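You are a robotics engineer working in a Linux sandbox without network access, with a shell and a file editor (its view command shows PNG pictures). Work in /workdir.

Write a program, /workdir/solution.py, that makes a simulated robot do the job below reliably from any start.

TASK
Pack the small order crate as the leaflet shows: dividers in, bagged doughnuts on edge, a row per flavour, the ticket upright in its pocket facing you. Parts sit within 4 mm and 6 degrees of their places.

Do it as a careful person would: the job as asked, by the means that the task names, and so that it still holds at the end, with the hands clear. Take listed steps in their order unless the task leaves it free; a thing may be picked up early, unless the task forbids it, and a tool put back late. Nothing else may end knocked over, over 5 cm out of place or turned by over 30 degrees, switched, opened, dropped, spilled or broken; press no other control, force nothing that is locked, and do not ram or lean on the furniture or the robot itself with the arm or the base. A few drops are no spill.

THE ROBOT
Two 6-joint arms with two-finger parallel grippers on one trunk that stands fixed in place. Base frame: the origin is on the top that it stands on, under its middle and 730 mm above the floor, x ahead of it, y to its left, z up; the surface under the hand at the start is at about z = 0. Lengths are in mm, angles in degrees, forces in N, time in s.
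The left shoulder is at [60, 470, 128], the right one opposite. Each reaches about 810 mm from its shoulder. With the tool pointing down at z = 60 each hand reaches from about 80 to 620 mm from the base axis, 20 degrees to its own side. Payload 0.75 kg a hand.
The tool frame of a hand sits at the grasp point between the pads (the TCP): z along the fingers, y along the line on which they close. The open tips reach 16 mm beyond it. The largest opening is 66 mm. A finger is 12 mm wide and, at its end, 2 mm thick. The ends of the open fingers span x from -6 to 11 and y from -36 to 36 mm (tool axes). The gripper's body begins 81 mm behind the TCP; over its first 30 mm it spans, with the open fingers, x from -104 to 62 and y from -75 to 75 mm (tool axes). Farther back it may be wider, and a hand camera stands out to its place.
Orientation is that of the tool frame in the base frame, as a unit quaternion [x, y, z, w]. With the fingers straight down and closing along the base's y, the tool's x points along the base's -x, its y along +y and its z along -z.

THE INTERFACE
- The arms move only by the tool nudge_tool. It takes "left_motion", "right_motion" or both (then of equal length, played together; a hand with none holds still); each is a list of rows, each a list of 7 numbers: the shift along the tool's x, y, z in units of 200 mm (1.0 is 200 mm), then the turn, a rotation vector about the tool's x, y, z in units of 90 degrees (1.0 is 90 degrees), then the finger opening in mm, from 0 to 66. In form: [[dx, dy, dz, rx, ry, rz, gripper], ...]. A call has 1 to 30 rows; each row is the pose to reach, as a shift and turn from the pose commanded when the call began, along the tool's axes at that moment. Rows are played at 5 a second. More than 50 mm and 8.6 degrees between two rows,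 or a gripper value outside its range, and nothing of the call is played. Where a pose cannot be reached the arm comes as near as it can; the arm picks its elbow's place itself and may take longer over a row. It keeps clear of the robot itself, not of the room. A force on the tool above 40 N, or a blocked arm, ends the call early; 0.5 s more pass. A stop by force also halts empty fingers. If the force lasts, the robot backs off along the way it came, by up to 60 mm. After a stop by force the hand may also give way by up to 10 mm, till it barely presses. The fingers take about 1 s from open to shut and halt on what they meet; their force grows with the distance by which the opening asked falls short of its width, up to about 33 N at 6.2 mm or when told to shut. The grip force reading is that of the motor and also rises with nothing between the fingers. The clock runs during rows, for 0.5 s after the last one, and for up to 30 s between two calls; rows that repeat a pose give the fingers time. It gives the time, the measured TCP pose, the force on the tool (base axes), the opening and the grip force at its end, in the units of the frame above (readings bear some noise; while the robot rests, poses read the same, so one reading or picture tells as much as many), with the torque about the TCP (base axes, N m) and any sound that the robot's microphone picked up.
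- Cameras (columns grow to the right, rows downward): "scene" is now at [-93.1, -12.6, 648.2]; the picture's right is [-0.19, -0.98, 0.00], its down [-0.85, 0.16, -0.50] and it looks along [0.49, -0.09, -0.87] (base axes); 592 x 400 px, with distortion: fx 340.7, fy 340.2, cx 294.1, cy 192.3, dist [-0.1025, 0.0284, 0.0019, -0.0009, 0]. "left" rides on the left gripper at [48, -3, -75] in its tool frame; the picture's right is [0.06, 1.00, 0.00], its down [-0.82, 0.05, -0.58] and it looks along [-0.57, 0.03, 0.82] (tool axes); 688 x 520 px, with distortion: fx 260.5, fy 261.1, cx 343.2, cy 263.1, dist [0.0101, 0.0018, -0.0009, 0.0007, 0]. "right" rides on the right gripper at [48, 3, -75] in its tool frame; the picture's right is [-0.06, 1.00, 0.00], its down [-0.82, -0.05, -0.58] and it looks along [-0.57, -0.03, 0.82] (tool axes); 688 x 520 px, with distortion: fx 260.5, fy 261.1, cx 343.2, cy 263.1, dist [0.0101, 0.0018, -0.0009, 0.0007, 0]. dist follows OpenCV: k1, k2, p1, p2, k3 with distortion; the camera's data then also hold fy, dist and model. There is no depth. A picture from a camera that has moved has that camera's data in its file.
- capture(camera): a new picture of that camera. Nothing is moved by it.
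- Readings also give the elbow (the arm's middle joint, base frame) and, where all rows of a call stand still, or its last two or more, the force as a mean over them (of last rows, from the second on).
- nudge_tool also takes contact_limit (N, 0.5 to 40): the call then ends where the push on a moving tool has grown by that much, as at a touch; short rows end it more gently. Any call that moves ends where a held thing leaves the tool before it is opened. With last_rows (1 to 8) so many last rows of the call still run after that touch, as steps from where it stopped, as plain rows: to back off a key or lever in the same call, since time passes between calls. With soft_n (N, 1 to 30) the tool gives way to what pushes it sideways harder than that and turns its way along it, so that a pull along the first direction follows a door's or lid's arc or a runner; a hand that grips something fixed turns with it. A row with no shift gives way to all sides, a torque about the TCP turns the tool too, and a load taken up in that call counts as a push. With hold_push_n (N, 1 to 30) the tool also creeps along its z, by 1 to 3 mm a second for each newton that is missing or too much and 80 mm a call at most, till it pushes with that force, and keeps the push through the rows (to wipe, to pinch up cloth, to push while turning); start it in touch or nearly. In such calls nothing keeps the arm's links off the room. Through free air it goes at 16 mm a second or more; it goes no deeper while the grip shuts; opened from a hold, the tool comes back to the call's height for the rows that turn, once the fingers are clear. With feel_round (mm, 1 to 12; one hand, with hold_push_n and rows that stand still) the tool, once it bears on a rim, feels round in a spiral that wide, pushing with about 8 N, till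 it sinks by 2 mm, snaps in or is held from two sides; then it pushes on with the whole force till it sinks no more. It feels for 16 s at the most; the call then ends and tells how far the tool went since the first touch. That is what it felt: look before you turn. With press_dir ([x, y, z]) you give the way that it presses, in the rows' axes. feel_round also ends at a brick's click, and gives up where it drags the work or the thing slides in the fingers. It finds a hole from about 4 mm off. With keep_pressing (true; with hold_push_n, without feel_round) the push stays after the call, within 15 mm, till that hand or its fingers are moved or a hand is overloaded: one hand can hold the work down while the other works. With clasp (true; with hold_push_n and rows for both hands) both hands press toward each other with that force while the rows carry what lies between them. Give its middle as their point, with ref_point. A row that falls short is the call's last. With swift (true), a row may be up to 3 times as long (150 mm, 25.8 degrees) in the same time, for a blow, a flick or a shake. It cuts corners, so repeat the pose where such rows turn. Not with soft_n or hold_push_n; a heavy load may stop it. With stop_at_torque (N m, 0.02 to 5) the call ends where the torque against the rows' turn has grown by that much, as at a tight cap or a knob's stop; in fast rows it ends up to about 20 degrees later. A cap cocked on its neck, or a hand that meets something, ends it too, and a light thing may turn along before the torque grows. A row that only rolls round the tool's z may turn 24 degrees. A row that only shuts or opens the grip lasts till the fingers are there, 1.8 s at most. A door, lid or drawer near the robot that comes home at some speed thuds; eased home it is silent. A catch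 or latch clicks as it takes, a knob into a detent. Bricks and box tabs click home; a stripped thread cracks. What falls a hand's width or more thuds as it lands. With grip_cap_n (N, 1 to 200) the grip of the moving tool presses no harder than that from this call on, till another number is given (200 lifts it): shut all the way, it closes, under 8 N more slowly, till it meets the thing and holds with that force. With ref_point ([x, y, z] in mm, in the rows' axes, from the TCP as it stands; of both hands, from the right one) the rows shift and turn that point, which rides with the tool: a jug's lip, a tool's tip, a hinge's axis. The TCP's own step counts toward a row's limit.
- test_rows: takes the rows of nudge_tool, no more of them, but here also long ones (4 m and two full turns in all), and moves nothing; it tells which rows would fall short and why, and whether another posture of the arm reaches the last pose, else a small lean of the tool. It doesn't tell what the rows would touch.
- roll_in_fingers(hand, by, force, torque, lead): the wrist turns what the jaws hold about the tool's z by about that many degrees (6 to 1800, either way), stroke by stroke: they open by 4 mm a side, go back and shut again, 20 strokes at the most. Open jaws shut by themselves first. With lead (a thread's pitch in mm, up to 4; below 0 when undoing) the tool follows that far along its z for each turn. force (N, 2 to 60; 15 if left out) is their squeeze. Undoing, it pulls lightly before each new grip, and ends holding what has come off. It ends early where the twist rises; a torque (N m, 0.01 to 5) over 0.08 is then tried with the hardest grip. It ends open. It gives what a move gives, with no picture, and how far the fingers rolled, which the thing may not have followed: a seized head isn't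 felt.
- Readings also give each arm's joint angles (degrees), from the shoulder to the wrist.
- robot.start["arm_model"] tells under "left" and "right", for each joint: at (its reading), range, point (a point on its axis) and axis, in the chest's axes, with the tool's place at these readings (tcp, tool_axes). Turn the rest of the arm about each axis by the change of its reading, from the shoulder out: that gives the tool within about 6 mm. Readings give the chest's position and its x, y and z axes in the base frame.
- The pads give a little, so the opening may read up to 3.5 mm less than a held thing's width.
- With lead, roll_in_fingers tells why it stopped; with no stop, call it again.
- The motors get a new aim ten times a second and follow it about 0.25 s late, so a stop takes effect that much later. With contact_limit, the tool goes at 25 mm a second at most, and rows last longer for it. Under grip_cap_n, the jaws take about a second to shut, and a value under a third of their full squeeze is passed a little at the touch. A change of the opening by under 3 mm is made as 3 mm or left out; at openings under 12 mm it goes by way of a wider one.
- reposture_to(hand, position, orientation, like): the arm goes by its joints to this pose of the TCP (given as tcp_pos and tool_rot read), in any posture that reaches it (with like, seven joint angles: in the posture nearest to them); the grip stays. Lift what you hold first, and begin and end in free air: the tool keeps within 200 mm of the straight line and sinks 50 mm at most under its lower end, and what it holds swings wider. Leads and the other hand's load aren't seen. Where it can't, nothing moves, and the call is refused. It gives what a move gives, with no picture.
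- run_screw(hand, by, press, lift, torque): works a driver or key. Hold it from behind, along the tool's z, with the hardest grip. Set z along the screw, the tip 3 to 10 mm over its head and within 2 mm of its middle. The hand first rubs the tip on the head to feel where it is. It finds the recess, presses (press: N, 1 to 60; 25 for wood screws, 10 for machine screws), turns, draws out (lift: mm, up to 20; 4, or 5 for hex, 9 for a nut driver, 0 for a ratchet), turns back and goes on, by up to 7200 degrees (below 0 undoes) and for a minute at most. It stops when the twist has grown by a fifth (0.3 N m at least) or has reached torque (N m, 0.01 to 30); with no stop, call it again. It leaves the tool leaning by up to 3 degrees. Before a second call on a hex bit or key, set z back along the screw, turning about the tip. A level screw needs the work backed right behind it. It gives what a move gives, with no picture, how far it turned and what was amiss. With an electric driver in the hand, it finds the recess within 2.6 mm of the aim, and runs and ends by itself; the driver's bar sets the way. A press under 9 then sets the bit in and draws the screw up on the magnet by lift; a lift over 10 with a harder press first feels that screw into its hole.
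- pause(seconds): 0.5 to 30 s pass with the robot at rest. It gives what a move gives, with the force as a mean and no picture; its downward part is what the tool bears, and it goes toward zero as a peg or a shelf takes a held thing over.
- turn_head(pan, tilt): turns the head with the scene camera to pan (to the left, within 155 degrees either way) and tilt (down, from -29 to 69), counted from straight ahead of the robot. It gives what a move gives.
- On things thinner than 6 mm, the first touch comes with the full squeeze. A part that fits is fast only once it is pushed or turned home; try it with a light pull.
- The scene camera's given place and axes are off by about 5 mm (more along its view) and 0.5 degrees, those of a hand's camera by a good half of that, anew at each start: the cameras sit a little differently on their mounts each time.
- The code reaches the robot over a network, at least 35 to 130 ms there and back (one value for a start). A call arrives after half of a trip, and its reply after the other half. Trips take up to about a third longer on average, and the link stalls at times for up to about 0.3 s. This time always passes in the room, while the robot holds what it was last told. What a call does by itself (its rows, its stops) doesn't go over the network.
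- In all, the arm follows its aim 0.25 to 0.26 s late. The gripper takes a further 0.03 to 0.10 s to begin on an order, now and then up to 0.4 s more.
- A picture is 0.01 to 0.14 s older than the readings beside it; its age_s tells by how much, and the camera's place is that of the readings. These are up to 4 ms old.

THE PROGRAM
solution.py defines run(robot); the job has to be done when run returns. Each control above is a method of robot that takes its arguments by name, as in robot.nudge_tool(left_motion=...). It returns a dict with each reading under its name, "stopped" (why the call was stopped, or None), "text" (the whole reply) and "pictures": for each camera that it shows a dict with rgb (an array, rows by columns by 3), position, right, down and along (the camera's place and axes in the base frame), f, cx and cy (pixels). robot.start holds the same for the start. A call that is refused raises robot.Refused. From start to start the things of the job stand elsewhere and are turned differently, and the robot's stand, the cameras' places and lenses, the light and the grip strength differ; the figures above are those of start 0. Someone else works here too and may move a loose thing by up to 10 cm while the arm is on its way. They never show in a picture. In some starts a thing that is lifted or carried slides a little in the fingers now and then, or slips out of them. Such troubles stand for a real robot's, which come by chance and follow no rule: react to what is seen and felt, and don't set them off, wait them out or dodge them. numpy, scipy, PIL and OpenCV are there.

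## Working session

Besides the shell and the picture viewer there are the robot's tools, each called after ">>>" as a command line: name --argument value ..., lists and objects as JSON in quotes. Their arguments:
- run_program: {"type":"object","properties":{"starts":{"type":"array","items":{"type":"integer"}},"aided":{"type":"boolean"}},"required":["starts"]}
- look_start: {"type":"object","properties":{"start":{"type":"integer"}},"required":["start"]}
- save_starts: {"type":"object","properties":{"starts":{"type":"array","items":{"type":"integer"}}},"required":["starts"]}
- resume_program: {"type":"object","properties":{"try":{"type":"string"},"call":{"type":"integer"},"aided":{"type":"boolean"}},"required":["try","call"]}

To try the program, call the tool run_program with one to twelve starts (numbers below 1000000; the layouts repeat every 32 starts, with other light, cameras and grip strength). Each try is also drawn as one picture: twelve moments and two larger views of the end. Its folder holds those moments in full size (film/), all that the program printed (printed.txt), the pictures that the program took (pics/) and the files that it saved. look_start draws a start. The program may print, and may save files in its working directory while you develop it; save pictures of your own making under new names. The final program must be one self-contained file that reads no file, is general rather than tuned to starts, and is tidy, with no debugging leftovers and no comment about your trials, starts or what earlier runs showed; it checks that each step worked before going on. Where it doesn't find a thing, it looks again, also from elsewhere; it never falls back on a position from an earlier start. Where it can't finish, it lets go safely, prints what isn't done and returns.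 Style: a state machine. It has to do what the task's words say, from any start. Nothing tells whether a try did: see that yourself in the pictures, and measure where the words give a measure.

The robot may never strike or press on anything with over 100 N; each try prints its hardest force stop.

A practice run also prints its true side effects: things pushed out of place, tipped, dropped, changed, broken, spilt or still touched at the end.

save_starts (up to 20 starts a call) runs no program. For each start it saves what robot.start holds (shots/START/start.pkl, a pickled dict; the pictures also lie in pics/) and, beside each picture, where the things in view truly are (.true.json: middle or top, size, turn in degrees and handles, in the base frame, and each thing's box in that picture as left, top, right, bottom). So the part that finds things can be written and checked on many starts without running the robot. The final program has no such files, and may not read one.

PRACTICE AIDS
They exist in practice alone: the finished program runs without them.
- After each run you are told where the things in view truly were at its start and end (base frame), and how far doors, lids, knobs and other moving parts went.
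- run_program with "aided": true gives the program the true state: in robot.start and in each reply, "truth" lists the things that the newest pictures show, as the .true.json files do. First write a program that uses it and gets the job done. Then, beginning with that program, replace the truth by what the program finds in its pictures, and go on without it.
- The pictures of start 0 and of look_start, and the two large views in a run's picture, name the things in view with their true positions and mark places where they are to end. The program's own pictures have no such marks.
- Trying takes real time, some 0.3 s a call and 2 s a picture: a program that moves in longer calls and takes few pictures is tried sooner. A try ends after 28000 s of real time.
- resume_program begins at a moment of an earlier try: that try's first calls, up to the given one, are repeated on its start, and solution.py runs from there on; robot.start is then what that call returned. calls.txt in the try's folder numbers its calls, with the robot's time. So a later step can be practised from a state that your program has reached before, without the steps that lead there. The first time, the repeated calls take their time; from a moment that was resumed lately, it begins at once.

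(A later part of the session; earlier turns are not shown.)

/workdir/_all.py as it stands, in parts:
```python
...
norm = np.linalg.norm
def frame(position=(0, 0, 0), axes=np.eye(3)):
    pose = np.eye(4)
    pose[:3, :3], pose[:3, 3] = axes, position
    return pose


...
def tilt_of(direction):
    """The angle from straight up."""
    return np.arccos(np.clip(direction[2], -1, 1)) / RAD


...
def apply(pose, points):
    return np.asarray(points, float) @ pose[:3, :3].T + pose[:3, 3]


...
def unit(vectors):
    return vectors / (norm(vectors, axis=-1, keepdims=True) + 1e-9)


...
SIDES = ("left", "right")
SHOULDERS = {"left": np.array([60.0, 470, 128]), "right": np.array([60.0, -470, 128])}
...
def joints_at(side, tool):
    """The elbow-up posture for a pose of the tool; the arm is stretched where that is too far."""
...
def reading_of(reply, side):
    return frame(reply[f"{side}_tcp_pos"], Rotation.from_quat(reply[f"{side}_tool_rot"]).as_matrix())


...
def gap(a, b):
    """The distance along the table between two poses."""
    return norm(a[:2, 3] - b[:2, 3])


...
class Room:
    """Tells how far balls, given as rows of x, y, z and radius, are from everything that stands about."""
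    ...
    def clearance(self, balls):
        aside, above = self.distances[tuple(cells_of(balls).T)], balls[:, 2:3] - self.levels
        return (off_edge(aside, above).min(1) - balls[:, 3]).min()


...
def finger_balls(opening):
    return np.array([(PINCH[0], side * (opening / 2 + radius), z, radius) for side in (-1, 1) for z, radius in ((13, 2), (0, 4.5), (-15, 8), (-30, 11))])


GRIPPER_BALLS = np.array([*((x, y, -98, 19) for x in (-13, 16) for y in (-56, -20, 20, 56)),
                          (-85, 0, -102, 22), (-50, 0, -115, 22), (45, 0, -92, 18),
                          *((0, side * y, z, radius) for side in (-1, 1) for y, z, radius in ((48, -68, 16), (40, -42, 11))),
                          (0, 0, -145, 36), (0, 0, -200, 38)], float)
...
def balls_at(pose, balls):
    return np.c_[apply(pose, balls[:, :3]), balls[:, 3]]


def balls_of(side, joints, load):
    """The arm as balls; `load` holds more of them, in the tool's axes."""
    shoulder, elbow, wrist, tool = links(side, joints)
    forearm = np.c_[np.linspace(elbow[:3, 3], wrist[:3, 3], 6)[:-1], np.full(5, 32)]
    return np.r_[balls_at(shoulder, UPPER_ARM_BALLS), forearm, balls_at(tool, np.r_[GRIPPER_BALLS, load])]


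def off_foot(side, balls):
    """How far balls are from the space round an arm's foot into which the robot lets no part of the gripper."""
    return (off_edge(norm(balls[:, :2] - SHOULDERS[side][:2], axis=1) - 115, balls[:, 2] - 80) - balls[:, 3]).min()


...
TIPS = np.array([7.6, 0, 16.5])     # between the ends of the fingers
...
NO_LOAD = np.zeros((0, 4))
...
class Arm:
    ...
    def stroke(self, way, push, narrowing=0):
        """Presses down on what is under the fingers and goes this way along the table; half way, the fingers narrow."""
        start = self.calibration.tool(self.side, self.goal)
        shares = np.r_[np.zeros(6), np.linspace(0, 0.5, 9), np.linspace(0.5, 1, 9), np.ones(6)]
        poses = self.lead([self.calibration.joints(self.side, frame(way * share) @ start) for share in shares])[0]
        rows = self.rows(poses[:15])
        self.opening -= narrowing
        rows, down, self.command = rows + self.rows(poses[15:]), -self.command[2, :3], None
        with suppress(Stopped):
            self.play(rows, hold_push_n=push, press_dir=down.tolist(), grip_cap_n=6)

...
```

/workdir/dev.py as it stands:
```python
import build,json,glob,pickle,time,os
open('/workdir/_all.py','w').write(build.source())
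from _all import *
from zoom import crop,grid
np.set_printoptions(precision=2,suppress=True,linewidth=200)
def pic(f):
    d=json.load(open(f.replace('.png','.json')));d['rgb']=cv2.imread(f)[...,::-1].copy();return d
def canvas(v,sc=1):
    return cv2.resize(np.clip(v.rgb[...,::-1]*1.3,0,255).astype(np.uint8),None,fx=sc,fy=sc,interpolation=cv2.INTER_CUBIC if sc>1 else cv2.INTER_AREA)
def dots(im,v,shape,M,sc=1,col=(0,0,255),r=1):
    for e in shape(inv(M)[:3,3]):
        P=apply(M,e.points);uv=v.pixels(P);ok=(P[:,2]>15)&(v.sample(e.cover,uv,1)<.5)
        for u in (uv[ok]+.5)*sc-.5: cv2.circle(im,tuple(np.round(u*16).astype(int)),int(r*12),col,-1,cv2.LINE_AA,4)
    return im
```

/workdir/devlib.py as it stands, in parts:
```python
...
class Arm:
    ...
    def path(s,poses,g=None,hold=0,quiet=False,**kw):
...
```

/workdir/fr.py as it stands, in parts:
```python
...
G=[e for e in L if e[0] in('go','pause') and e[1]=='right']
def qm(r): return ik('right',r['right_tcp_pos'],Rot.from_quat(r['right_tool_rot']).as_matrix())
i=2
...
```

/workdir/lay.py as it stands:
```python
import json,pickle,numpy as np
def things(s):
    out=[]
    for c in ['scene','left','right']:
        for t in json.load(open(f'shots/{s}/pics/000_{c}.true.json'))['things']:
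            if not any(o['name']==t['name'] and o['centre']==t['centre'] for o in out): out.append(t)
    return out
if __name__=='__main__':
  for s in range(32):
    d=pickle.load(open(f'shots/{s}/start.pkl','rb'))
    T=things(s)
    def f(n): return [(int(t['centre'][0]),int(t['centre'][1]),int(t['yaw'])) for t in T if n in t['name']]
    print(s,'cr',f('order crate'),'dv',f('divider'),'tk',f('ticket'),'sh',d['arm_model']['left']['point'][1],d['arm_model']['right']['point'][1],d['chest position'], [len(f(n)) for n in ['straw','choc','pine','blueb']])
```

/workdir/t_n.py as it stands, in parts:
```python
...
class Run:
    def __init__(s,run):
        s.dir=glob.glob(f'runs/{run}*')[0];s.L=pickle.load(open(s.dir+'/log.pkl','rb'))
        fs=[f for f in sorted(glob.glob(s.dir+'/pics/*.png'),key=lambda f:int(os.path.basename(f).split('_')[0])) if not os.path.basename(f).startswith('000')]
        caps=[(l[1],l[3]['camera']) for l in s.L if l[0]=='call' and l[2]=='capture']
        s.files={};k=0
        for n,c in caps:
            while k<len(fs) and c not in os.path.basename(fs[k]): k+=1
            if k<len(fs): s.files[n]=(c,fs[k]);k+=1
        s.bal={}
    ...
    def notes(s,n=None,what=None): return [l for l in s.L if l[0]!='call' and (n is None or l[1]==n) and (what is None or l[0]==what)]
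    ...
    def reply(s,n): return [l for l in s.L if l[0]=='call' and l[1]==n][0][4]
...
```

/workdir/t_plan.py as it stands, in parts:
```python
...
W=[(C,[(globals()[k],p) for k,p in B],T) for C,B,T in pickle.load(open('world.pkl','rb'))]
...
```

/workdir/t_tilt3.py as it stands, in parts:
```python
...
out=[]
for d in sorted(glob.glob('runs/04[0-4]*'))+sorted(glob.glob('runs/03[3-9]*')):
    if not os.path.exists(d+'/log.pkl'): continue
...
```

View /workdir/pics/a.png

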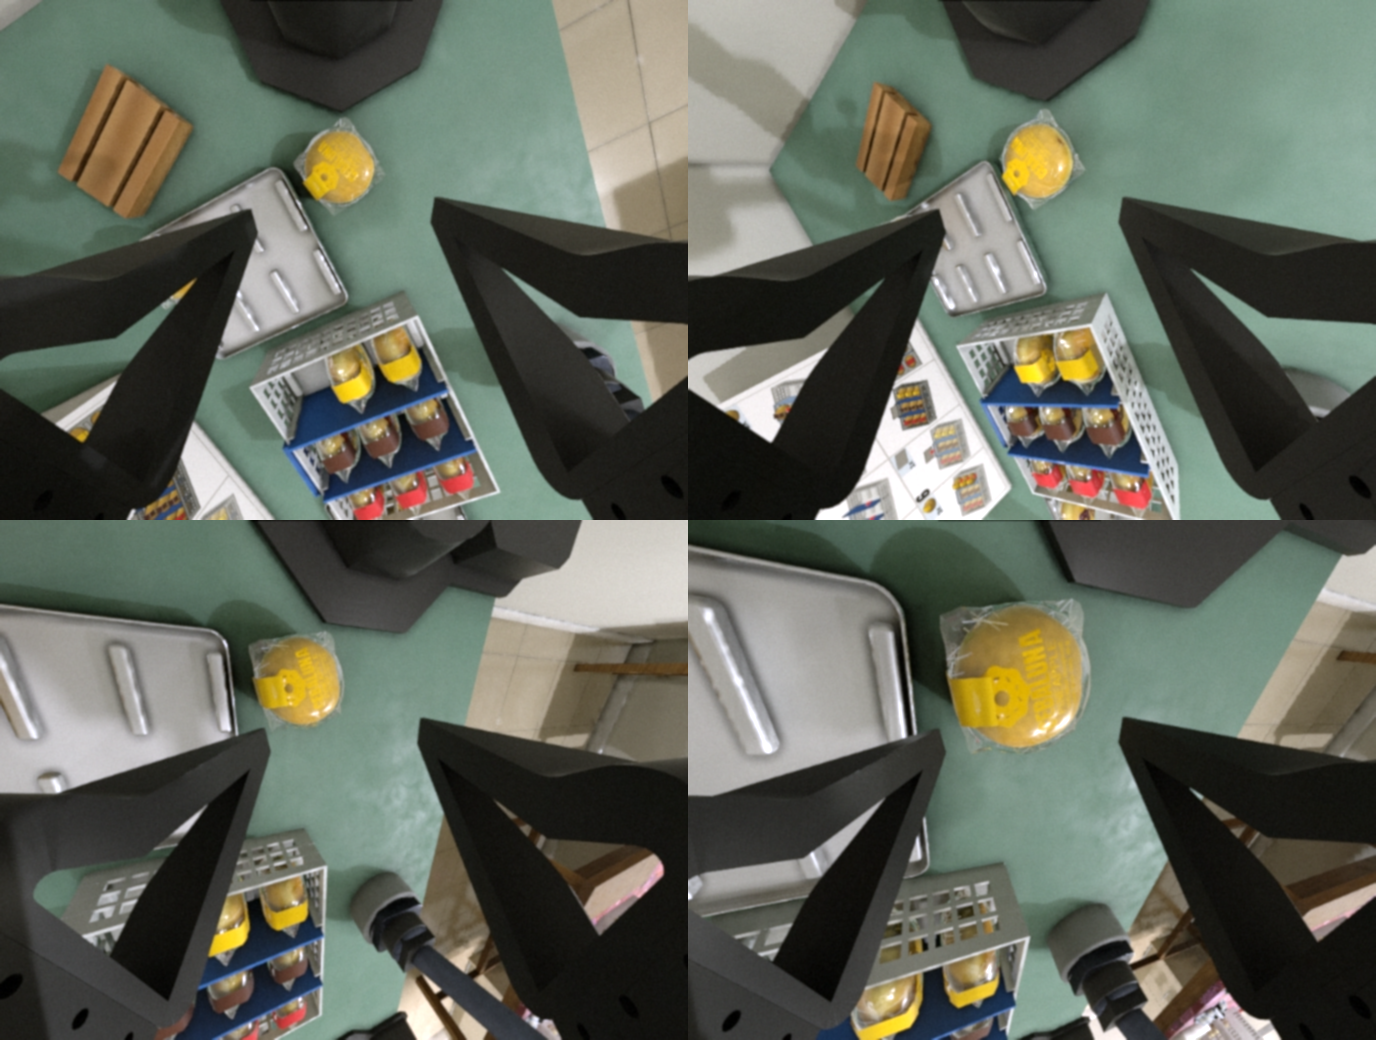

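```bash
cd /workdir && export OMP_NUM_THREADS=1 OPENBLAS_NUM_THREADS=1 && cat t_plan.py; cat > t_z.py <<'E'
from t_n import *
import t_plan
C,B,T=t_plan.W[113%32]
room=Room(C,[])
R=Run('044_start113')
print(room.table)
for n in (576,577,583,584,588,591,655,657,663,665,668):
    r=R.reply(n);rd=reading_of(r,'right');j=joints_at('right',rd)
    g=np.r_[GRIPPER_BALLS,finger_balls(66)]
    print(n,j.round(),'clear %.0f'%room.clearance(balls_of('right',j,NO_LOAD)),'foot %.0f'%off_foot('right',balls_at(rd,g)))
for d in sorted(glob.glob('runs/04[0-4]*')):
    if not os.path.exists(d+'/log.pkl'): continue
    R=Run(os.path.basename(d))
    for k,l in enumerate(R.L):
        if l[0]=='call' and l[3].get('hold_push_n'):
            side='right' if abs(R.reply(l[1]-1)['right_tcp_pos'][2]-l[4]['right_tcp_pos'][2])>2 else 'left'
            rd=reading_of(l[4],side)
            print(os.path.basename(d),l[1],l[3]['hold_push_n'],side,R.reply(l[1]-1)[side+'_tcp_pos'][2],'->',rd[2,3].round(),'foot %.0f'%off_foot(side,balls_at(rd,g)))
E
python t_z.py
```

```text
from dev import *
from lay import things
import sys
from multiprocessing import Pool
def desc(p):
    if p.side is None: return 'NONE'
    T=p.hold.tool;lean=np.degrees(np.arctan2(T[2,0],-T[2,2]))*-1
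    return '%s%d%s%s'%(p.side[0],round(lean),'' if p.hold.square else 't','' if p.place else '>')+('(%.0f)'%p.cost if p.cost>2.5 else '')
def world(s):
    v=View('scene',pic(f'shots/{s}/pics/000_scene.png'),Balance());c=find_crate(v);T=things(s)
    B=[(KINDS['crate'].body,c)]+[(TRAY,f.pose) for f in find_trays(v,c)]+[(DIVIDER,f.pose) for f in find_dividers(v,2)[:2]]+[(TICKET,f.pose) for f in find_tickets(v)[:1]]
    B+=[(TICKET_BLOCK,p) for b,p in B if b is TICKET]+[(DIVIDER_HOLDER,p@shift(y=20)) for b,p in B if b is DIVIDER][:1]
    B+=[(DOUGHNUT,f.pose) for fl in FLAVOURS for f in find_doughnuts(v,fl)]
    C=clutter_of([v],B);C[:,260:]=np.minimum(C[:,260:],np.where(GRID[:,260:,0]<200,10,np.where(GRID[:,260:,0]<400,30,130)))
    return C,[(b,p) for b,p in B if b is TRAY or b is TICKET_BLOCK or b is DIVIDER_HOLDER],T
def one(s):
    C,B,T=W[s];P=[];t0=time.time()
    for t in T:
        n=t['name'];k=[k for k in KINDS if k+' doughnut' in n or n.endswith(k)]
        if k and k[0]=='crate': crate=standing(*t['centre'][:2],0,t['yaw'])@shift(y=-3.5)
        elif k: P.append(Part(KINDS[k[0]],standing(*t['centre'],t['yaw']+90*(k[0]=='divider'))))
    o='%2d'%s
    if abs(yaw_of(crate)+90)>20: crate=standing(260,np.mean([p[1,3] for b,p in B if b is TRAY]) if sum(b is TRAY for b,p in B)==2 else -50,0,-90);o+='*'
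    cal=Calibration({});done=[]
    for step in STEPS:
        step=list(step);o+=' |'
        for _ in range(7):
            if not step: break
            pl=Planner(cal,Room(C,B+[(p.kind.body,p.pose) for p in P]+[(q,crate) for q in CRATE_PIECES]),[])
            plan=pl.next_move([p for p in P if p.kind is step[0].kind],step,crate);o+=' '+desc(plan)
            if plan.side is None: break
            if plan.cost>5: o+='@%d,%d'%(*plan.part.pose[:2,3],)
            if plan.place: P.remove(plan.part);step=[q for q in step if q is not plan.place]
            else: plan.part.pose=plan.goal
    return o+' %.0fs'%(time.time()-t0)
if not os.path.exists('world.pkl'):
    with Pool(2) as p: W=p.map(world,range(32))
    pickle.dump([(C,[({8:0}.get(0,[k for k in('TRAY','TICKET_BLOCK','DIVIDER_HOLDER') if np.array_equal(globals()[k],b)][0]),p) for b,p in B],T) for C,B,T in W],open('world.pkl','wb'))
W=[(C,[(globals()[k],p) for k,p in B],T) for C,B,T in pickle.load(open('world.pkl','rb'))]
if __name__=='__main__':
    with Pool(2) as p: print('\n'.join(p.map(one,list(map(int,sys.argv[1:])) or range(32))))
(array([-115., -580.]), array([685., 785.]))
576 [ 47. -11. 141.  15.  67. -62.] clear 30 foot 39
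577 [ 52. -14. 146.  18.  63. -58.] clear 14 foot 24
583 [ 52. -18. 144.  17.  70. -57.] clear -0 foot 28
584 [ 53. -20. 142.  16.  74. -55.] clear -10 foot 31
588 [ 52. -23. 137.  16.  82. -54.] clear -20 foot 50
591 [ 54. -21. 133.  15.  87. -50.] clear -16 foot 69
655 [ 45. -17. 143.  14.  71. 118.] clear 4 foot 28
657 [ 52. -18. 150.  17.  64. 121.] clear -6 foot 14
663 [ 52. -23. 147.  16.  71. 123.] clear -20 foot 20
665 [ 52. -23. 145.  16.  75. 124.] clear -20 foot 20
668 [ 53. -21. 141.  16.  80. 127.] clear -16 foot 35
040_start12 179 4 right 62.5 -> 52.0 foot 239
040_start12 202 4 right 60.4 -> 52.0 foot 225
040_start12 225 4 right 61.9 -> 52.0 foot 217
040_start12 248 4 right 54.9 -> 50.0 foot 228
040_start12 271 4 right 56.4 -> 30.0 foot 214
040_start23 135 4 right 64.9 -> 59.0 foot 95
040_start23 157 4 right 66.4 -> 58.0 foot 80
040_start23 211 4 right 66.3 -> 58.0 foot 60
040_start23 502 4 left 55.4 -> 33.0 foot 191
040_start7 238 4 right 53.1 -> 28.0 foot 119
043_start12 206 4 right 55.5 -> 29.0 foot 243
043_start21 134 4 left 54.8 -> 28.0 foot 237
043_start21 495 4 left 53.9 -> 32.0 foot 97
043_start23 137 4 right 50.0 -> 27.0 foot 161
043_start23 297 4 right 56.0 -> 30.0 foot 54
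043_start23 450 4 right 48.3 -> 26.0 foot 212
043_start23 482 4 right 49.3 -> 25.0 foot 282
043_start28 137 4 right 57.6 -> 27.0 foot 91
043_start28 217 5 left 60.8 -> 57.0 foot 267
043_start28 235 4 left 54.1 -> 33.0 foot 272
043_start28 374 4 left 54.0 -> 33.0 foot 196
044_start104 265 4 right 52.7 -> 26.0 foot 322
044_start113 477 4 right 71.1 -> 48.0 foot 39
044_start113 501 4 right 49.1 -> 34.0 foot 11
044_start113 577 4 right 55.0 -> 45.0 foot 24
044_start113 657 4 right 54.9 -> 45.0 foot 14
```

```bash
cd /workdir && export OMP_NUM_THREADS=1 OPENBLAS_NUM_THREADS=1 && cat > t_sc.py <<'E'
from t_n import *
for d in sorted(sum([glob.glob('runs/%s*'%r) for r in sys.argv[1].split(',')],[])):
    if not os.path.exists(d+'/log.pkl'): continue
    R=Run(os.path.basename(d))
    calls={l[1]:l for l in R.L if l[0]=='call'}
    for n,l in calls.items():
        if l[3].get('hold_push_n')==4 and n-1 in calls and 'right_tcp_pos' in calls[n-1][4]:
            a,b=calls[n-1][4],l[4]
            side=max(SIDES,key=lambda s:norm(np.array(a[s+'_tcp_pos'])-b[s+'_tcp_pos']))
            A,B=reading_of(a,side),reading_of(b,side)
            way=unit((B-A)[:3,3]*(1,1,0))
            def dn(r): return min([t for t in r.get('truth',[]) if 'doughnut' in t['name']],key=lambda t:norm((t['centre']-A[:3,3])[:2]))
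            try: t0,t1=dn(a),dn(b)
            except ValueError: continue
            tip=max((apply(A,TIPS+(0,s*33,0)) for s in(-1,1)),key=lambda p:p[2])
            P=[x for x in R.notes(what='part') if x[1]<n][-1]; est=P[5][0]
            c=np.array(t0['centre'])
            ws=[calls[k][4].get(side+'_grip_width') for k in range(n,n+6) if k in calls]
            print(os.path.basename(d),n,'r%.0f'%gap(A,frame(SHOULDERS[side])),'steep %.0f'%tilt_of(-A[:3,2]),'stroke %.0f'%((B-A)[:3,3]@way),'z %.0f>%.0f'%(A[2,3],B[2,3]),'tip-true %.0f'%((tip-c)@way),'est-true',((est[:3,3]-c)@way).round(),(est[2,3]-c[2]).round(),'axis %.1f'%(est[:3,2]@way),'moved %.0f'%((t1['centre']-c)@way),'z0',c[2],'tilt',t0['tilt'],t1['tilt'],'F',np.round(b[side+'_ft_force']),'w',ws[-1])
E
python t_sc.py 03,04
```

```text
033_start2 51 r477 steep 23 stroke 29 z 52>28 tip-true 12 est-true 503.0 15.0 axis 0.0 moved 4 z0 21.0 tilt 90 69 F [-3. -1. 12.] w 65.6
035_start11 760 r530 steep 45 stroke 29 z 76>62 tip-true 5 est-true -5.0 -0.0 axis 0.4 moved 24 z0 47.0 tilt 24 22 F [-6. -3.  4.] w 66.0
035_start11 845 r549 steep 43 stroke 30 z 76>62 tip-true 8 est-true -5.0 0.0 axis 0.4 moved 26 z0 45.0 tilt 24 26 F [-4. -4.  5.] w 66.0
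035_start11 930 r567 steep 44 stroke 30 z 74>62 tip-true 7 est-true -5.0 1.0 axis 0.4 moved 24 z0 45.0 tilt 24 25 F [-5. -4.  5.] w 66.0
035_start11 1011 r646 steep 46 stroke 25 z 82>67 tip-true 14 est-true -2.0 0.0 axis 0.4 moved 23 z0 45.0 tilt 24 25 F [-7.  6.  5.] w 66.0
035_start11 1099 r615 steep 46 stroke 26 z 76>64 tip-true 7 est-true -5.0 0.0 axis 0.4 moved 17 z0 46.0 tilt 23 16 F [-8. -4.  4.] w 66.0
035_start2 423 r386 steep 21 stroke 31 z 52>25 tip-true 18 est-true -2.0 -0.0 axis -1.0 moved 9 z0 21.0 tilt 90 66 F [ 0. -3.  6.] w 40.8
035_start2 472 r477 steep 18 stroke 31 z 52>28 tip-true 7 est-true 1.0 -0.0 axis -1.0 moved 6 z0 21.0 tilt 90 64 F [0. 6. 6.] w 55.6
035_start8 185 r297 steep 25 stroke 28 z 53>33 tip-true 14 est-true 0.0 -1.0 axis -1.0 moved 8 z0 21.0 tilt 90 69 F [2. 3. 3.] w 66.1
035_start8 204 r278 steep 22 stroke 32 z 56>32 tip-true 18 est-true 0.0 -0.0 axis -1.0 moved 10 z0 21.0 tilt 90 68 F [1. 0. 4.] w 66.1
035_start8 223 r282 steep 21 stroke 31 z 56>32 tip-true 17 est-true 0.0 -0.0 axis -1.0 moved 8 z0 21.0 tilt 90 67 F [0. 0. 2.] w 66.1
035_start8 242 r286 steep 21 stroke 30 z 56>34 tip-true 17 est-true -0.0 -0.0 axis -1.0 moved 9 z0 21.0 tilt 90 67 F [-0. -0.  2.] w 66.1
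035_start8 261 r277 steep 21 stroke 29 z 56>31 tip-true 18 est-true 0.0 -0.0 axis -1.0 moved 8 z0 21.0 tilt 90 66 F [-0. -0.  2.] w 66.1
035_start8 281 r281 steep 21 stroke 32 z 56>32 tip-true 18 est-true 1.0 -0.0 axis -1.0 moved 10 z0 21.0 tilt 90 68 F [-1.  1.  4.] w 66.1
035_start8 300 r293 steep 42 stroke 27 z 44>40 tip-true 4 est-true 1.0 -3.0 axis -0.9 moved 13 z0 21.0 tilt 90 90 F [5. 3. 5.] w 66.1
035_start8 319 r288 steep 21 stroke 31 z 56>32 tip-true 17 est-true 0.0 -0.0 axis -1.0 moved 8 z0 21.0 tilt 90 67 F [ 1. -1. 12.] w 66.1
035_start8 338 r276 steep 21 stroke 31 z 56>32 tip-true 17 est-true 1.0 -0.0 axis -1.0 moved 9 z0 21.0 tilt 90 67 F [ 1. -1.  8.] w 55.3
035_start8 657 r466 steep 18 stroke 33 z 53>27 tip-true 12 est-true 1.0 1.0 axis -1.0 moved 7 z0 21.0 tilt 90 67 F [1. 2. 5.] w 56.3
036_start5 47 r426 steep 20 stroke 33 z 55>31 tip-true 13 est-true 3.0 15.0 axis 0.0 moved 8 z0 21.0 tilt 90 59 F [-1. -0.  3.] w 53.4
036_start5 60 r440 steep 20 stroke 27 z 55>44 tip-true 13 est-true 15.0 15.0 axis 0.0 moved 13 z0 21.0 tilt 90 63 F [0. 0. 6.] w 65.6
036_start5 72 r441 steep 16 stroke 29 z 58>48 tip-true 16 est-true -8.0 15.0 axis 0.0 moved 23 z0 21.0 tilt 90 75 F [0. 4. 4.] w 65.6
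036_start5 83 r445 steep 20 stroke 26 z 54>28 tip-true 17 est-true -18.0 15.0 axis 0.0 moved 5 z0 21.0 tilt 90 62 F [ 2.  3. 12.] w 66.0
036_start5 95 r424 steep 20 stroke 31 z 54>36 tip-true 15 est-true 37.0 15.0 axis 0.0 moved 10 z0 21.0 tilt 90 60 F [ 0. -1.  4.] w 56.8
036_start5 108 r442 steep 20 stroke 24 z 53>47 tip-true 19 est-true 16.0 15.0 axis 0.0 moved 21 z0 21.0 tilt 90 82 F [ 3. -3.  7.] w 66.0
036_start5 119 r442 steep 15 stroke 29 z 56>48 tip-true 17 est-true 1.0 15.0 axis 0.0 moved 23 z0 21.0 tilt 90 74 F [ 3. -2.  6.] w 65.6
036_start5 130 r429 steep 20 stroke 27 z 54>32 tip-true 15 est-true -17.0 15.0 axis 0.0 moved 5 z0 21.0 tilt 90 61 F [ 0. -1.  1.] w 54.1
036_start5 143 r428 steep 20 stroke 31 z 55>36 tip-true 14 est-true 26.0 15.0 axis 0.0 moved 10 z0 21.0 tilt 90 60 F [ 0. -2.  3.] w 56.8
036_start5 156 r444 steep 20 stroke 23 z 55>47 tip-true 19 est-true 3.0 15.0 axis 0.0 moved 20 z0 21.0 tilt 90 84 F [2. 2. 5.] w 65.6
036_start5 167 r448 steep 16 stroke 29 z 56>48 tip-true 19 est-true -22.0 15.0 axis 0.0 moved 24 z0 21.0 tilt 90 78 F [1. 2. 6.] w 66.0
036_start5 178 r451 steep 20 stroke 28 z 54>28 tip-true 13 est-true -59.0 15.0 axis 0.0 moved 2 z0 21.0 tilt 90 62 F [-0. -1.  3.] w 53.0
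036_start5 191 r441 steep 20 stroke 32 z 54>35 tip-true 16 est-true 21.0 15.0 axis 0.0 moved 13 z0 21.0 tilt 90 60 F [-1. -1.  4.] w 56.8
036_start5 204 r431 steep 19 stroke 26 z 55>43 tip-true 17 est-true 49.0 15.0 axis 0.0 moved 13 z0 21.0 tilt 90 60 F [ 0. -2.  6.] w 66.0
036_start5 216 r445 steep 16 stroke 31 z 56>38 tip-true 16 est-true 30.0 15.0 axis 0.0 moved 13 z0 21.0 tilt 90 53 F [-0. -1.  2.] w 56.8
036_start5 229 r434 steep 20 stroke 26 z 55>27 tip-true 18 est-true 60.0 15.0 axis 0.0 moved 3 z0 21.0 tilt 90 61 F [0. 2. 9.] w 52.4
036_start5 242 r443 steep 20 stroke 28 z 53>46 tip-true 20 est-true 49.0 15.0 axis 0.0 moved 26 z0 21.0 tilt 90 80 F [ 2. -4.  5.] w 66.0
036_start5 253 r422 steep 20 stroke 22 z 55>47 tip-true 17 est-true 13.0 15.0 axis 0.0 moved 18 z0 21.0 tilt 90 78 F [ 2. -3.  5.] w 66.0
036_start5 265 r419 steep 16 stroke 14 z 56>49 tip-true 21 est-true -16.0 15.0 axis 0.0 moved 9 z0 21.0 tilt 90 80 F [12. -2.  5.] w 65.6
036_start5 277 r440 steep 20 stroke 26 z 54>28 tip-true 14 est-true 4.0 15.0 axis 0.0 moved 2 z0 21.0 tilt 90 62 F [ 1. -0.  2.] w 52.7
036_start5 290 r451 steep 20 stroke 30 z 54>31 tip-true 17 est-true 94.0 15.0 axis 0.0 moved 9 z0 21.0 tilt 90 58 F [-0. -2.  2.] w 54.1
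036_start5 303 r452 steep 20 stroke 22 z 54>47 tip-true 20 est-true 106.0 15.0 axis 0.0 moved 21 z0 21.0 tilt 90 80 F [ 2. -4.  6.] w 66.0
036_start5 314 r403 steep 16 stroke 32 z 56>48 tip-true 18 est-true -98.0 15.0 axis 0.0 moved 26 z0 21.0 tilt 90 98 F [-2.  3.  4.] w 66.0
036_start5 325 r454 steep 19 stroke 26 z 53>27 tip-true 19 est-true 103.0 15.0 axis 0.0 moved 7 z0 21.0 tilt 90 61 F [ 2. -4.  6.] w 52.4
036_start5 338 r438 steep 20 stroke 30 z 54>30 tip-true 17 est-true 78.0 15.0 axis 0.0 moved 9 z0 21.0 tilt 90 56 F [-1. -2.  2.] w 53.4
036_start5 351 r437 steep 20 stroke 25 z 53>43 tip-true 18 est-true 87.0 15.0 axis 0.0 moved 12 z0 21.0 tilt 90 60 F [ 2. -3.  6.] w 66.0
036_start5 363 r432 steep 16 stroke 30 z 56>48 tip-true 17 est-true -107.0 15.0 axis 0.0 moved 22 z0 21.0 tilt 90 107 F [-2.  4.  6.] w 65.6
036_start5 374 r444 steep 20 stroke 27 z 54>28 tip-true 17 est-true -122.0 15.0 axis 0.0 moved 5 z0 21.0 tilt 90 118 F [-1.  2.  5.] w 53.4
036_start5 387 r431 steep 19 stroke 31 z 54>38 tip-true 15 est-true 48.0 15.0 axis 0.0 moved 11 z0 21.0 tilt 90 60 F [-0. -0.  2.] w 56.8
036_start5 400 r430 steep 20 stroke 23 z 55>47 tip-true 20 est-true 31.0 15.0 axis 0.0 moved 19 z0 21.0 tilt 90 83 F [ 3. -2.  6.] w 66.0
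036_start5 411 r445 steep 16 stroke 29 z 56>48 tip-true 20 est-true 9.0 15.0 axis 0.0 moved 25 z0 21.0 tilt 90 78 F [ 2. -2.  5.] w 66.0
036_start5 422 r446 steep 20 stroke 23 z 52>46 tip-true 19 est-true -26.0 15.0 axis 0.0 moved 19 z0 21.0 tilt 90 79 F [ 4. -3.  5.] w 66.0
036_start8 50 r376 steep 21 stroke 27 z 58>50 tip-true 18 est-true 63.0 15.0 axis 0.0 moved 20 z0 21.0 tilt 90 88 F [2. 2. 6.] w 66.1
036_start8 61 r367 steep 21 stroke 26 z 57>47 tip-true 15 est-true 22.0 15.0 axis 0.0 moved 11 z0 21.0 tilt 90 60 F [0. 2. 6.] w 65.8
036_start8 73 r376 steep 17 stroke 28 z 61>52 tip-true 19 est-true 12.0 15.0 axis 0.0 moved 21 z0 21.0 tilt 90 80 F [1. 4. 7.] w 66.1
036_start8 84 r355 steep 21 stroke 25 z 56>50 tip-true 20 est-true -8.0 15.0 axis 0.0 moved 20 z0 21.0 tilt 90 80 F [1. 2. 6.] w 65.8
036_start8 96 r343 steep 19 stroke 30 z 54>28 tip-true 53 est-true 59.0 15.0 axis 0.0 moved 0 z0 21.0 tilt 90 90 F [-1.  2.  1.] w 66.1
037_start2 51 r478 steep 20 stroke 35 z 55>36 tip-true 12 est-true -521.0 15.0 axis 0.0 moved 13 z0 21.0 tilt 90 120 F [1. 0. 2.] w 66.0
037_start2 63 r483 steep 19 stroke 36 z 52>30 tip-true 13 est-true 444.0 15.0 axis 0.0 moved 11 z0 21.0 tilt 90 57 F [1. 0. 3.] w 52.2
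037_start2 76 r477 steep 20 stroke 38 z 55>28 tip-true 12 est-true -513.0 15.0 axis 0.0 moved 10 z0 21.0 tilt 90 126 F [1. 1. 3.] w 39.6
037_start8 50 r373 steep 19 stroke 30 z 52>38 tip-true 10 est-true -89.0 15.0 axis 0.0 moved 5 z0 21.0 tilt 90 121 F [ 0. -1.  0.] w None
037_start8 59 r379 steep 19 stroke 36 z 54>30 tip-true 14 est-true -92.0 15.0 axis 0.0 moved 11 z0 21.0 tilt 90 121 F [-0. -1.  2.] w 55.6
037_start8 72 r375 steep 21 stroke 32 z 60>47 tip-true 15 est-true 41.0 15.0 axis 0.0 moved 19 z0 21.0 tilt 90 90 F [2. 4. 7.] w 66.1
037_start8 85 r361 steep 23 stroke 33 z 49>36 tip-true 11 est-true -24.0 15.0 axis 0.0 moved 10 z0 21.0 tilt 90 117 F [-0. -0.  2.] w 57.0
037_start8 99 r380 steep 22 stroke 33 z 55>47 tip-true 19 est-true 20.0 15.0 axis 0.0 moved 25 z0 21.0 tilt 90 89 F [3. 2. 5.] w 66.1
037_start8 112 r356 steep 19 stroke 25 z 53>42 tip-true 14 est-true 2.0 15.0 axis 0.0 moved 9 z0 21.0 tilt 90 117 F [ 0. -0. -0.] w 66.1
037_start8 123 r356 steep 19 stroke 35 z 54>44 tip-true 17 est-true -6.0 15.0 axis 0.0 moved 27 z0 21.0 tilt 90 91 F [-2.  2.  8.] w 66.1
037_start8 137 r361 steep 23 stroke 34 z 51>42 tip-true 18 est-true -49.0 15.0 axis 0.0 moved 28 z0 21.0 tilt 90 91 F [-2.  0.  7.] w 66.1
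037_start8 150 r383 steep 19 stroke 28 z 55>37 tip-true 13 est-true -87.0 15.0 axis 0.0 moved 4 z0 21.0 tilt 90 122 F [ 1.  0. -0.] w None
037_start8 159 r383 steep 19 stroke 35 z 53>39 tip-true 12 est-true -56.0 15.0 axis 0.0 moved 13 z0 21.0 tilt 90 120 F [-0.  1.  3.] w 57.4
037_start8 173 r367 steep 19 stroke 34 z 53>46 tip-true 12 est-true -6.0 15.0 axis 0.0 moved 17 z0 21.0 tilt 90 120 F [ 0. -2. -1.] w 66.1
037_start8 183 r362 steep 26 stroke 33 z 60>48 tip-true 15 est-true -22.0 15.0 axis 0.0 moved 26 z0 21.0 tilt 90 89 F [ 0. -2.  4.] w 65.8
037_start8 194 r387 steep 21 stroke 29 z 55>40 tip-true 15 est-true -58.0 15.0 axis 0.0 moved 9 z0 21.0 tilt 90 59 F [-1. -1. -0.] w None
037_start8 203 r389 steep 22 stroke 36 z 56>39 tip-true 15 est-true -51.0 15.0 axis 0.0 moved 15 z0 21.0 tilt 90 59 F [-0.  0.  3.] w 57.0
037_start8 216 r379 steep 21 stroke 38 z 59>48 tip-true 13 est-true -19.0 15.0 axis 0.0 moved 24 z0 21.0 tilt 90 89 F [ 0. -3.  5.] w 65.8
037_start8 228 r385 steep 25 stroke 35 z 53>33 tip-true 13 est-true -63.0 15.0 axis 0.0 moved 10 z0 21.0 tilt 90 62 F [ 2. -4. 12.] w 56.3
037_start8 241 r378 steep 21 stroke 35 z 56>48 tip-true 19 est-true -29.0 15.0 axis 0.0 moved 28 z0 21.0 tilt 90 88 F [ 1. -2.  7.] w 66.1
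037_start8 253 r387 steep 21 stroke 35 z 56>38 tip-true 17 est-true -59.0 15.0 axis 0.0 moved 15 z0 21.0 tilt 90 60 F [-0. -2.  3.] w 57.0
037_start8 267 r366 steep 19 stroke 30 z 53>35 tip-true 13 est-true 0.0 15.0 axis 0.0 moved 7 z0 21.0 tilt 90 124 F [ 0. -1. -0.] w 66.1
037_start8 278 r360 steep 23 stroke 32 z 51>42 tip-true 19 est-true -33.0 15.0 axis 0.0 moved 26 z0 21.0 tilt 90 90 F [-2.  3.  6.] w 66.1
037_start8 291 r374 steep 19 stroke 36 z 53>34 tip-true 11 est-true -68.0 15.0 axis 0.0 moved 10 z0 21.0 tilt 90 120 F [-0.  2.  4.] w 57.0
037_start8 305 r359 steep 19 stroke 36 z 54>37 tip-true 14 est-true -39.0 15.0 axis 0.0 moved 15 z0 21.0 tilt 90 120 F [0. 0. 4.] w 57.0
037_start8 319 r385 steep 21 stroke 34 z 57>39 tip-true 13 est-true 34.0 15.0 axis 0.0 moved 10 z0 21.0 tilt 90 54 F [-1. -2. -0.] w None
037_start8 329 r355 steep 23 stroke 35 z 51>29 tip-true 11 est-true -60.0 15.0 axis 0.0 moved 7 z0 21.0 tilt 90 118 F [-2. -4. 12.] w 56.0
037_start8 343 r386 steep 21 stroke 34 z 56>37 tip-true 13 est-true 39.0 15.0 axis 0.0 moved 10 z0 21.0 tilt 90 59 F [-0.  1.  3.] w 56.7
037_start8 356 r386 steep 21 stroke 32 z 55>47 tip-true 20 est-true 70.0 15.0 axis 0.0 moved 26 z0 21.0 tilt 90 89 F [1. 3. 6.] w 66.1
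037_start8 368 r354 steep 21 stroke 35 z 56>47 tip-true 19 est-true 30.0 15.0 axis 0.0 moved 27 z0 21.0 tilt 90 90 F [2. 3. 4.] w 66.1
037_start8 380 r339 steep 23 stroke 26 z 49>32 tip-true 14 est-true -6.0 15.0 axis 0.0 moved 3 z0 21.0 tilt 90 119 F [0. 0. 1.] w None
037_start8 389 r339 steep 19 stroke 36 z 52>35 tip-true 11 est-true -14.0 15.0 axis 0.0 moved 10 z0 21.0 tilt 90 122 F [-0.  0.  4.] w 56.3
037_start8 402 r371 steep 21 stroke 35 z 57>36 tip-true 15 est-true 37.0 15.0 axis 0.0 moved 12 z0 21.0 tilt 90 58 F [-0.  1.  3.] w 56.3
037_start8 415 r376 steep 21 stroke 24 z 56>38 tip-true 19 est-true 52.0 15.0 axis 0.0 moved 6 z0 21.0 tilt 90 55 F [-0. -0.  1.] w None
037_start8 424 r389 steep 25 stroke 35 z 54>39 tip-true 14 est-true 43.0 15.0 axis 0.0 moved 12 z0 21.0 tilt 90 62 F [0. 2. 1.] w 57.0
038_start15 50 r500 steep 18 stroke 30 z 49>30 tip-true 11 est-true 443.0 15.0 axis 0.0 moved 6 z0 21.0 tilt 90 62 F [2. 1. 2.] w 56.8
038_start15 63 r504 steep 18 stroke 32 z 49>23 tip-true 16 est-true 462.0 15.0 axis 0.0 moved 8 z0 21.0 tilt 90 58 F [ 3. -1.  6.] w 52.2
038_start15 76 r482 steep 22 stroke 33 z 53>34 tip-true 9 est-true -502.0 15.0 axis 0.0 moved 6 z0 21.0 tilt 90 120 F [-1. -1.  2.] w 53.8
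038_start15 89 r506 steep 15 stroke 30 z 50>22 tip-true 17 est-true 490.0 15.0 axis 0.0 moved 7 z0 21.0 tilt 90 58 F [ 1. -1. 10.] w 40.1
038_start8 50 r378 steep 19 stroke 32 z 52>31 tip-true 11 est-true -96.0 15.0 axis 0.0 moved 6 z0 21.0 tilt 90 119 F [-1.  0.  2.] w 56.7
038_start8 63 r386 steep 21 stroke 32 z 57>39 tip-true 17 est-true 26.0 15.0 axis 0.0 moved 12 z0 21.0 tilt 90 59 F [-0.  1.  3.] w 57.0
038_start8 76 r380 steep 21 stroke 27 z 64>48 tip-true 12 est-true 67.0 15.0 axis 0.0 moved 13 z0 21.0 tilt 90 90 F [3. 3. 5.] w 66.1
038_start8 88 r381 steep 18 stroke 31 z 55>41 tip-true 18 est-true 26.0 15.0 axis 0.0 moved 14 z0 21.0 tilt 90 60 F [1. 1. 7.] w 57.0
038_start8 101 r372 steep 21 stroke 30 z 55>35 tip-true 19 est-true 50.0 15.0 axis 0.0 moved 11 z0 21.0 tilt 90 61 F [-0.  0.  1.] w 56.3
038_start8 114 r371 steep 21 stroke 33 z 56>38 tip-true 17 est-true 41.0 15.0 axis 0.0 moved 12 z0 21.0 tilt 90 57 F [-1.  0.  1.] w 57.0
038_start8 127 r383 steep 21 stroke 32 z 55>38 tip-true 16 est-true 36.0 15.0 axis 0.0 moved 10 z0 21.0 tilt 90 59 F [ 0. -1.  1.] w 57.0
038_start8 140 r386 steep 18 stroke 31 z 57>45 tip-true 13 est-true 42.0 15.0 axis 0.0 moved 12 z0 21.0 tilt 90 61 F [ 0. -1.  8.] w 65.5
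038_start8 152 r368 steep 21 stroke 29 z 55>40 tip-true 16 est-true 34.0 15.0 axis 0.0 moved 10 z0 21.0 tilt 90 62 F [-0.  1.  1.] w 57.0
038_start8 166 r359 steep 19 stroke 34 z 52>45 tip-true 10 est-true -42.0 15.0 axis 0.0 moved 18 z0 21.0 tilt 90 116 F [0. 1. 3.] w 66.1
038_start8 179 r376 steep 19 stroke 33 z 52>47 tip-true 8 est-true -69.0 15.0 axis 0.0 moved 29 z0 21.0 tilt 90 93 F [-1. -2.  4.] w 65.8
038_start8 190 r383 steep 16 stroke 33 z 53>35 tip-true 10 est-true -103.0 15.0 axis 0.0 moved 8 z0 21.0 tilt 90 120 F [1. 1. 3.] w 66.1
038_start8 202 r387 steep 18 stroke 31 z 52>28 tip-true 15 est-true -98.0 15.0 axis 0.0 moved 8 z0 21.0 tilt 90 121 F [-0.  1.  2.] w 52.8
038_start8 216 r363 steep 19 stroke 34 z 53>43 tip-true 9 est-true -31.0 15.0 axis 0.0 moved 14 z0 21.0 tilt 90 119 F [0. 0. 4.] w 65.8
038_start8 230 r366 steep 19 stroke 31 z 52>47 tip-true 9 est-true -40.0 15.0 axis 0.0 moved 30 z0 21.0 tilt 90 91 F [-2.  2.  5.] w 65.8
038_start8 242 r384 steep 16 stroke 31 z 54>32 tip-true 14 est-true -81.0 15.0 axis 0.0 moved 8 z0 21.0 tilt 90 120 F [-1. -1.  3.] w 56.3
038_start8 256 r368 steep 19 stroke 27 z 53>45 tip-true 16 est-true -16.0 15.0 axis 0.0 moved 13 z0 21.0 tilt 90 118 F [-0. -1.  1.] w 66.1
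038_start8 270 r366 steep 19 stroke 32 z 52>28 tip-true 19 est-true -21.0 15.0 axis 0.0 moved 0 z0 21.0 tilt 90 90 F [-2. -2. 10.] w 66.1
038_start8 282 r464 steep 22 stroke 24 z 71>59 tip-true 16 est-true -8.0 15.0 axis 0.0 moved 16 z0 21.0 tilt 90 106 F [ 1. -1.  6.] w 65.8
038_start8 293 r463 steep 18 stroke 31 z 57>45 tip-true 15 est-true -29.0 15.0 axis 0.0 moved 13 z0 21.0 tilt 90 60 F [1. 2. 1.] w 65.8
038_start8 305 r465 steep 21 stroke 15 z 55>51 tip-true 14 est-true -47.0 15.0 axis 0.0 moved 4 z0 21.0 tilt 90 80 F [11.  2.  4.] w 65.5
038_start8 316 r460 steep 22 stroke 34 z 57>42 tip-true 15 est-true -45.0 15.0 axis 0.0 moved 14 z0 21.0 tilt 90 59 F [0. 0. 4.] w 57.0
038_start8 330 r360 steep 19 stroke 32 z 51>40 tip-true 12 est-true -39.0 15.0 axis 0.0 moved 12 z0 21.0 tilt 90 115 F [0. 1. 1.] w 66.1
038_start8 343 r379 steep 16 stroke 32 z 53>44 tip-true 11 est-true -48.0 15.0 axis 0.0 moved 14 z0 21.0 tilt 90 120 F [0. 0. 3.] w 65.8
038_start8 356 r370 steep 19 stroke 29 z 53>28 tip-true 19 est-true -33.0 15.0 axis 0.0 moved 9 z0 21.0 tilt 90 119 F [-2. -2. 12.] w 56.0
038_start8 371 r366 steep 19 stroke 32 z 53>39 tip-true 14 est-true -12.0 15.0 axis 0.0 moved 12 z0 21.0 tilt 90 120 F [-0. -0.  4.] w 57.0
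038_start8 386 r363 steep 19 stroke 32 z 52>33 tip-true 16 est-true -25.0 15.0 axis 0.0 moved 12 z0 21.0 tilt 90 120 F [ 2. -0.  4.] w 56.3
038_start8 400 r368 steep 18 stroke 31 z 56>35 tip-true 19 est-true 25.0 15.0 axis 0.0 moved 12 z0 21.0 tilt 90 57 F [-0. -1.  1.] w 56.7
038_start8 413 r387 steep 21 stroke 30 z 55>36 tip-true 19 est-true 36.0 15.0 axis 0.0 moved 11 z0 21.0 tilt 90 61 F [ 0. -0.  1.] w 56.7
038_start8 426 r382 steep 21 stroke 33 z 56>42 tip-true 14 est-true 41.0 15.0 axis 0.0 moved 12 z0 21.0 tilt 90 60 F [0. 1. 3.] w 66.1
038_start8 438 r370 steep 21 stroke 31 z 55>43 tip-true 11 est-true 35.0 15.0 axis 0.0 moved 10 z0 21.0 tilt 90 63 F [-0.  1.  1.] w 65.8
038_start8 450 r378 steep 18 stroke 31 z 56>40 tip-true 18 est-true 22.0 15.0 axis 0.0 moved 13 z0 21.0 tilt 90 60 F [ 1. -0.  9.] w 65.5
039_start11 292 r321 steep 21 stroke 33 z 54>30 tip-true 17 est-true -2.0 -0.0 axis -1.0 moved 11 z0 21.0 tilt 90 62 F [-1.  4.  9.] w 53.5
039_start22 174 r188 steep 21 stroke 32 z 54>40 tip-true 14 est-true -4.0 -0.0 axis -1.0 moved 12 z0 21.0 tilt 90 60 F [-1.  1. -0.] w 58.5
039_start22 331 r530 steep 19 stroke 34 z 52>26 tip-true 15 est-true 1.0 -0.0 axis -1.0 moved 8 z0 21.0 tilt 90 60 F [-4.  3.  4.] w 42.1
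040_start12 179 r415 steep 12 stroke 28 z 62>52 tip-true 32 est-true 1.0 -2.0 axis 0.8 moved 29 z0 28.0 tilt 60 56 F [4. 0. 2.] w 38.0
040_start12 202 r406 steep 7 stroke 27 z 60>52 tip-true 33 est-true 0.0 -4.0 axis 0.8 moved 29 z0 27.0 tilt 66 60 F [5. 2. 6.] w 35.5
040_start12 225 r401 steep 11 stroke 29 z 62>52 tip-true 6 est-true 0.0 -4.0 axis -0.3 moved 28 z0 26.0 tilt 74 61 F [1. 3. 6.] w 22.5
040_start12 248 r388 steep 1 stroke 32 z 55>50 tip-true -2 est-true 1.0 -4.0 axis 0.0 moved 30 z0 21.0 tilt 90 75 F [-2. -4.  5.] w 28.0
040_start12 271 r400 steep 22 stroke 32 z 56>30 tip-true 17 est-true -1.0 -0.0 axis -1.0 moved 7 z0 21.0 tilt 90 61 F [-4. -4.  4.] w 53.5
040_start23 135 r289 steep 6 stroke 28 z 65>59 tip-true 40 est-true 13.0 -3.0 axis 0.9 moved 31 z0 32.0 tilt 61 58 F [6. 0. 6.] w 0.0
040_start23 157 r268 steep 12 stroke 27 z 66>58 tip-true 37 est-true 11.0 -2.0 axis 0.8 moved 30 z0 32.0 tilt 61 54 F [5. 2. 6.] w 41.8
040_start23 211 r240 steep 5 stroke 27 z 66>58 tip-true 32 est-true 8.0 -4.0 axis 0.6 moved 28 z0 32.0 tilt 62 49 F [9. 2. 6.] w 47.3
040_start23 502 r364 steep 19 stroke 31 z 55>33 tip-true 14 est-true -3.0 1.0 axis -1.0 moved 9 z0 21.0 tilt 90 62 F [ 1. -1.  2.] w 55.4
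040_start7 238 r303 steep 21 stroke 33 z 53>28 tip-true 15 est-true -1.0 -0.0 axis -1.0 moved 10 z0 21.0 tilt 90 60 F [-2. -4.  5.] w 53.4
043_start12 206 r429 steep 22 stroke 33 z 56>29 tip-true 17 est-true -1.0 -0.0 axis -1.0 moved 10 z0 21.0 tilt 90 59 F [-4. -3.  8.] w 54.2
043_start21 134 r422 steep 20 stroke 32 z 55>28 tip-true 9 est-true -7.0 -0.0 axis -1.0 moved 7 z0 21.0 tilt 90 60 F [-4.  2.  4.] w 53.7
043_start21 495 r281 steep 20 stroke 18 z 54>32 tip-true 13 est-true -8.0 -2.0 axis -0.9 moved 1 z0 33.0 tilt 60 60 F [-5.  3.  4.] w 42.1
043_start23 137 r337 steep 16 stroke 15 z 50>27 tip-true 22 est-true 9.0 -1.0 axis -0.9 moved -1 z0 32.0 tilt 62 59 F [0. 2. 6.] w 41.8
043_start23 297 r250 steep 25 stroke 26 z 56>30 tip-true 8 est-true -11.0 -1.0 axis -1.0 moved 8 z0 32.0 tilt 69 53 F [-4.  2.  2.] w 51.7
043_start23 450 r389 steep 17 stroke 35 z 48>26 tip-true 13 est-true -3.0 -0.0 axis -1.0 moved 11 z0 21.0 tilt 90 60 F [1. 1. 3.] w 53.4
043_start23 482 r461 steep 16 stroke 33 z 49>25 tip-true 8 est-true -9.0 -0.0 axis -1.0 moved 10 z0 21.0 tilt 90 61 F [ 1. -0.  0.] w 53.0
043_start28 137 r273 steep 11 stroke 24 z 58>27 tip-true 23 est-true -4.0 -3.0 axis -0.9 moved 9 z0 32.0 tilt 64 52 F [-5.  0.  5.] w 53.2
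043_start28 235 r446 steep 22 stroke 32 z 54>33 tip-true 19 est-true -1.0 -0.0 axis -1.0 moved 11 z0 21.0 tilt 90 60 F [ 1. -0.  4.] w 56.1
043_start28 374 r366 steep 22 stroke 32 z 54>33 tip-true 17 est-true -1.0 -0.0 axis -1.0 moved 10 z0 21.0 tilt 90 60 F [ 0. -2.  3.] w 56.6
044_start104 265 r491 steep 19 stroke 34 z 53>26 tip-true 15 est-true -0.0 -0.0 axis -1.0 moved 8 z0 21.0 tilt 90 59 F [-1.  0. 10.] w 50.7
044_start113 477 r163 steep 48 stroke 32 z 71>48 tip-true -33 est-true -1.0 -1.0 axis -0.1 moved 28 z0 39.0 tilt 136 111 F [-0. -1.  3.] w 0.0
044_start113 501 r179 steep 43 stroke 20 z 49>34 tip-true 12 est-true -0.0 -1.0 axis -0.9 moved 4 z0 28.0 tilt 106 90 F [16. 13.  6.] w 44.2
044_start113 577 r185 steep 21 stroke 32 z 55>45 tip-true 18 est-true -1.0 -0.0 axis -1.0 moved 19 z0 21.0 tilt 90 66 F [-0.  0.  2.] w 49.1
044_start113 657 r162 steep 22 stroke 31 z 55>45 tip-true 18 est-true 0.0 -0.0 axis -1.0 moved 21 z0 21.0 tilt 90 90 F [4. 2. 5.] w 16.2
```

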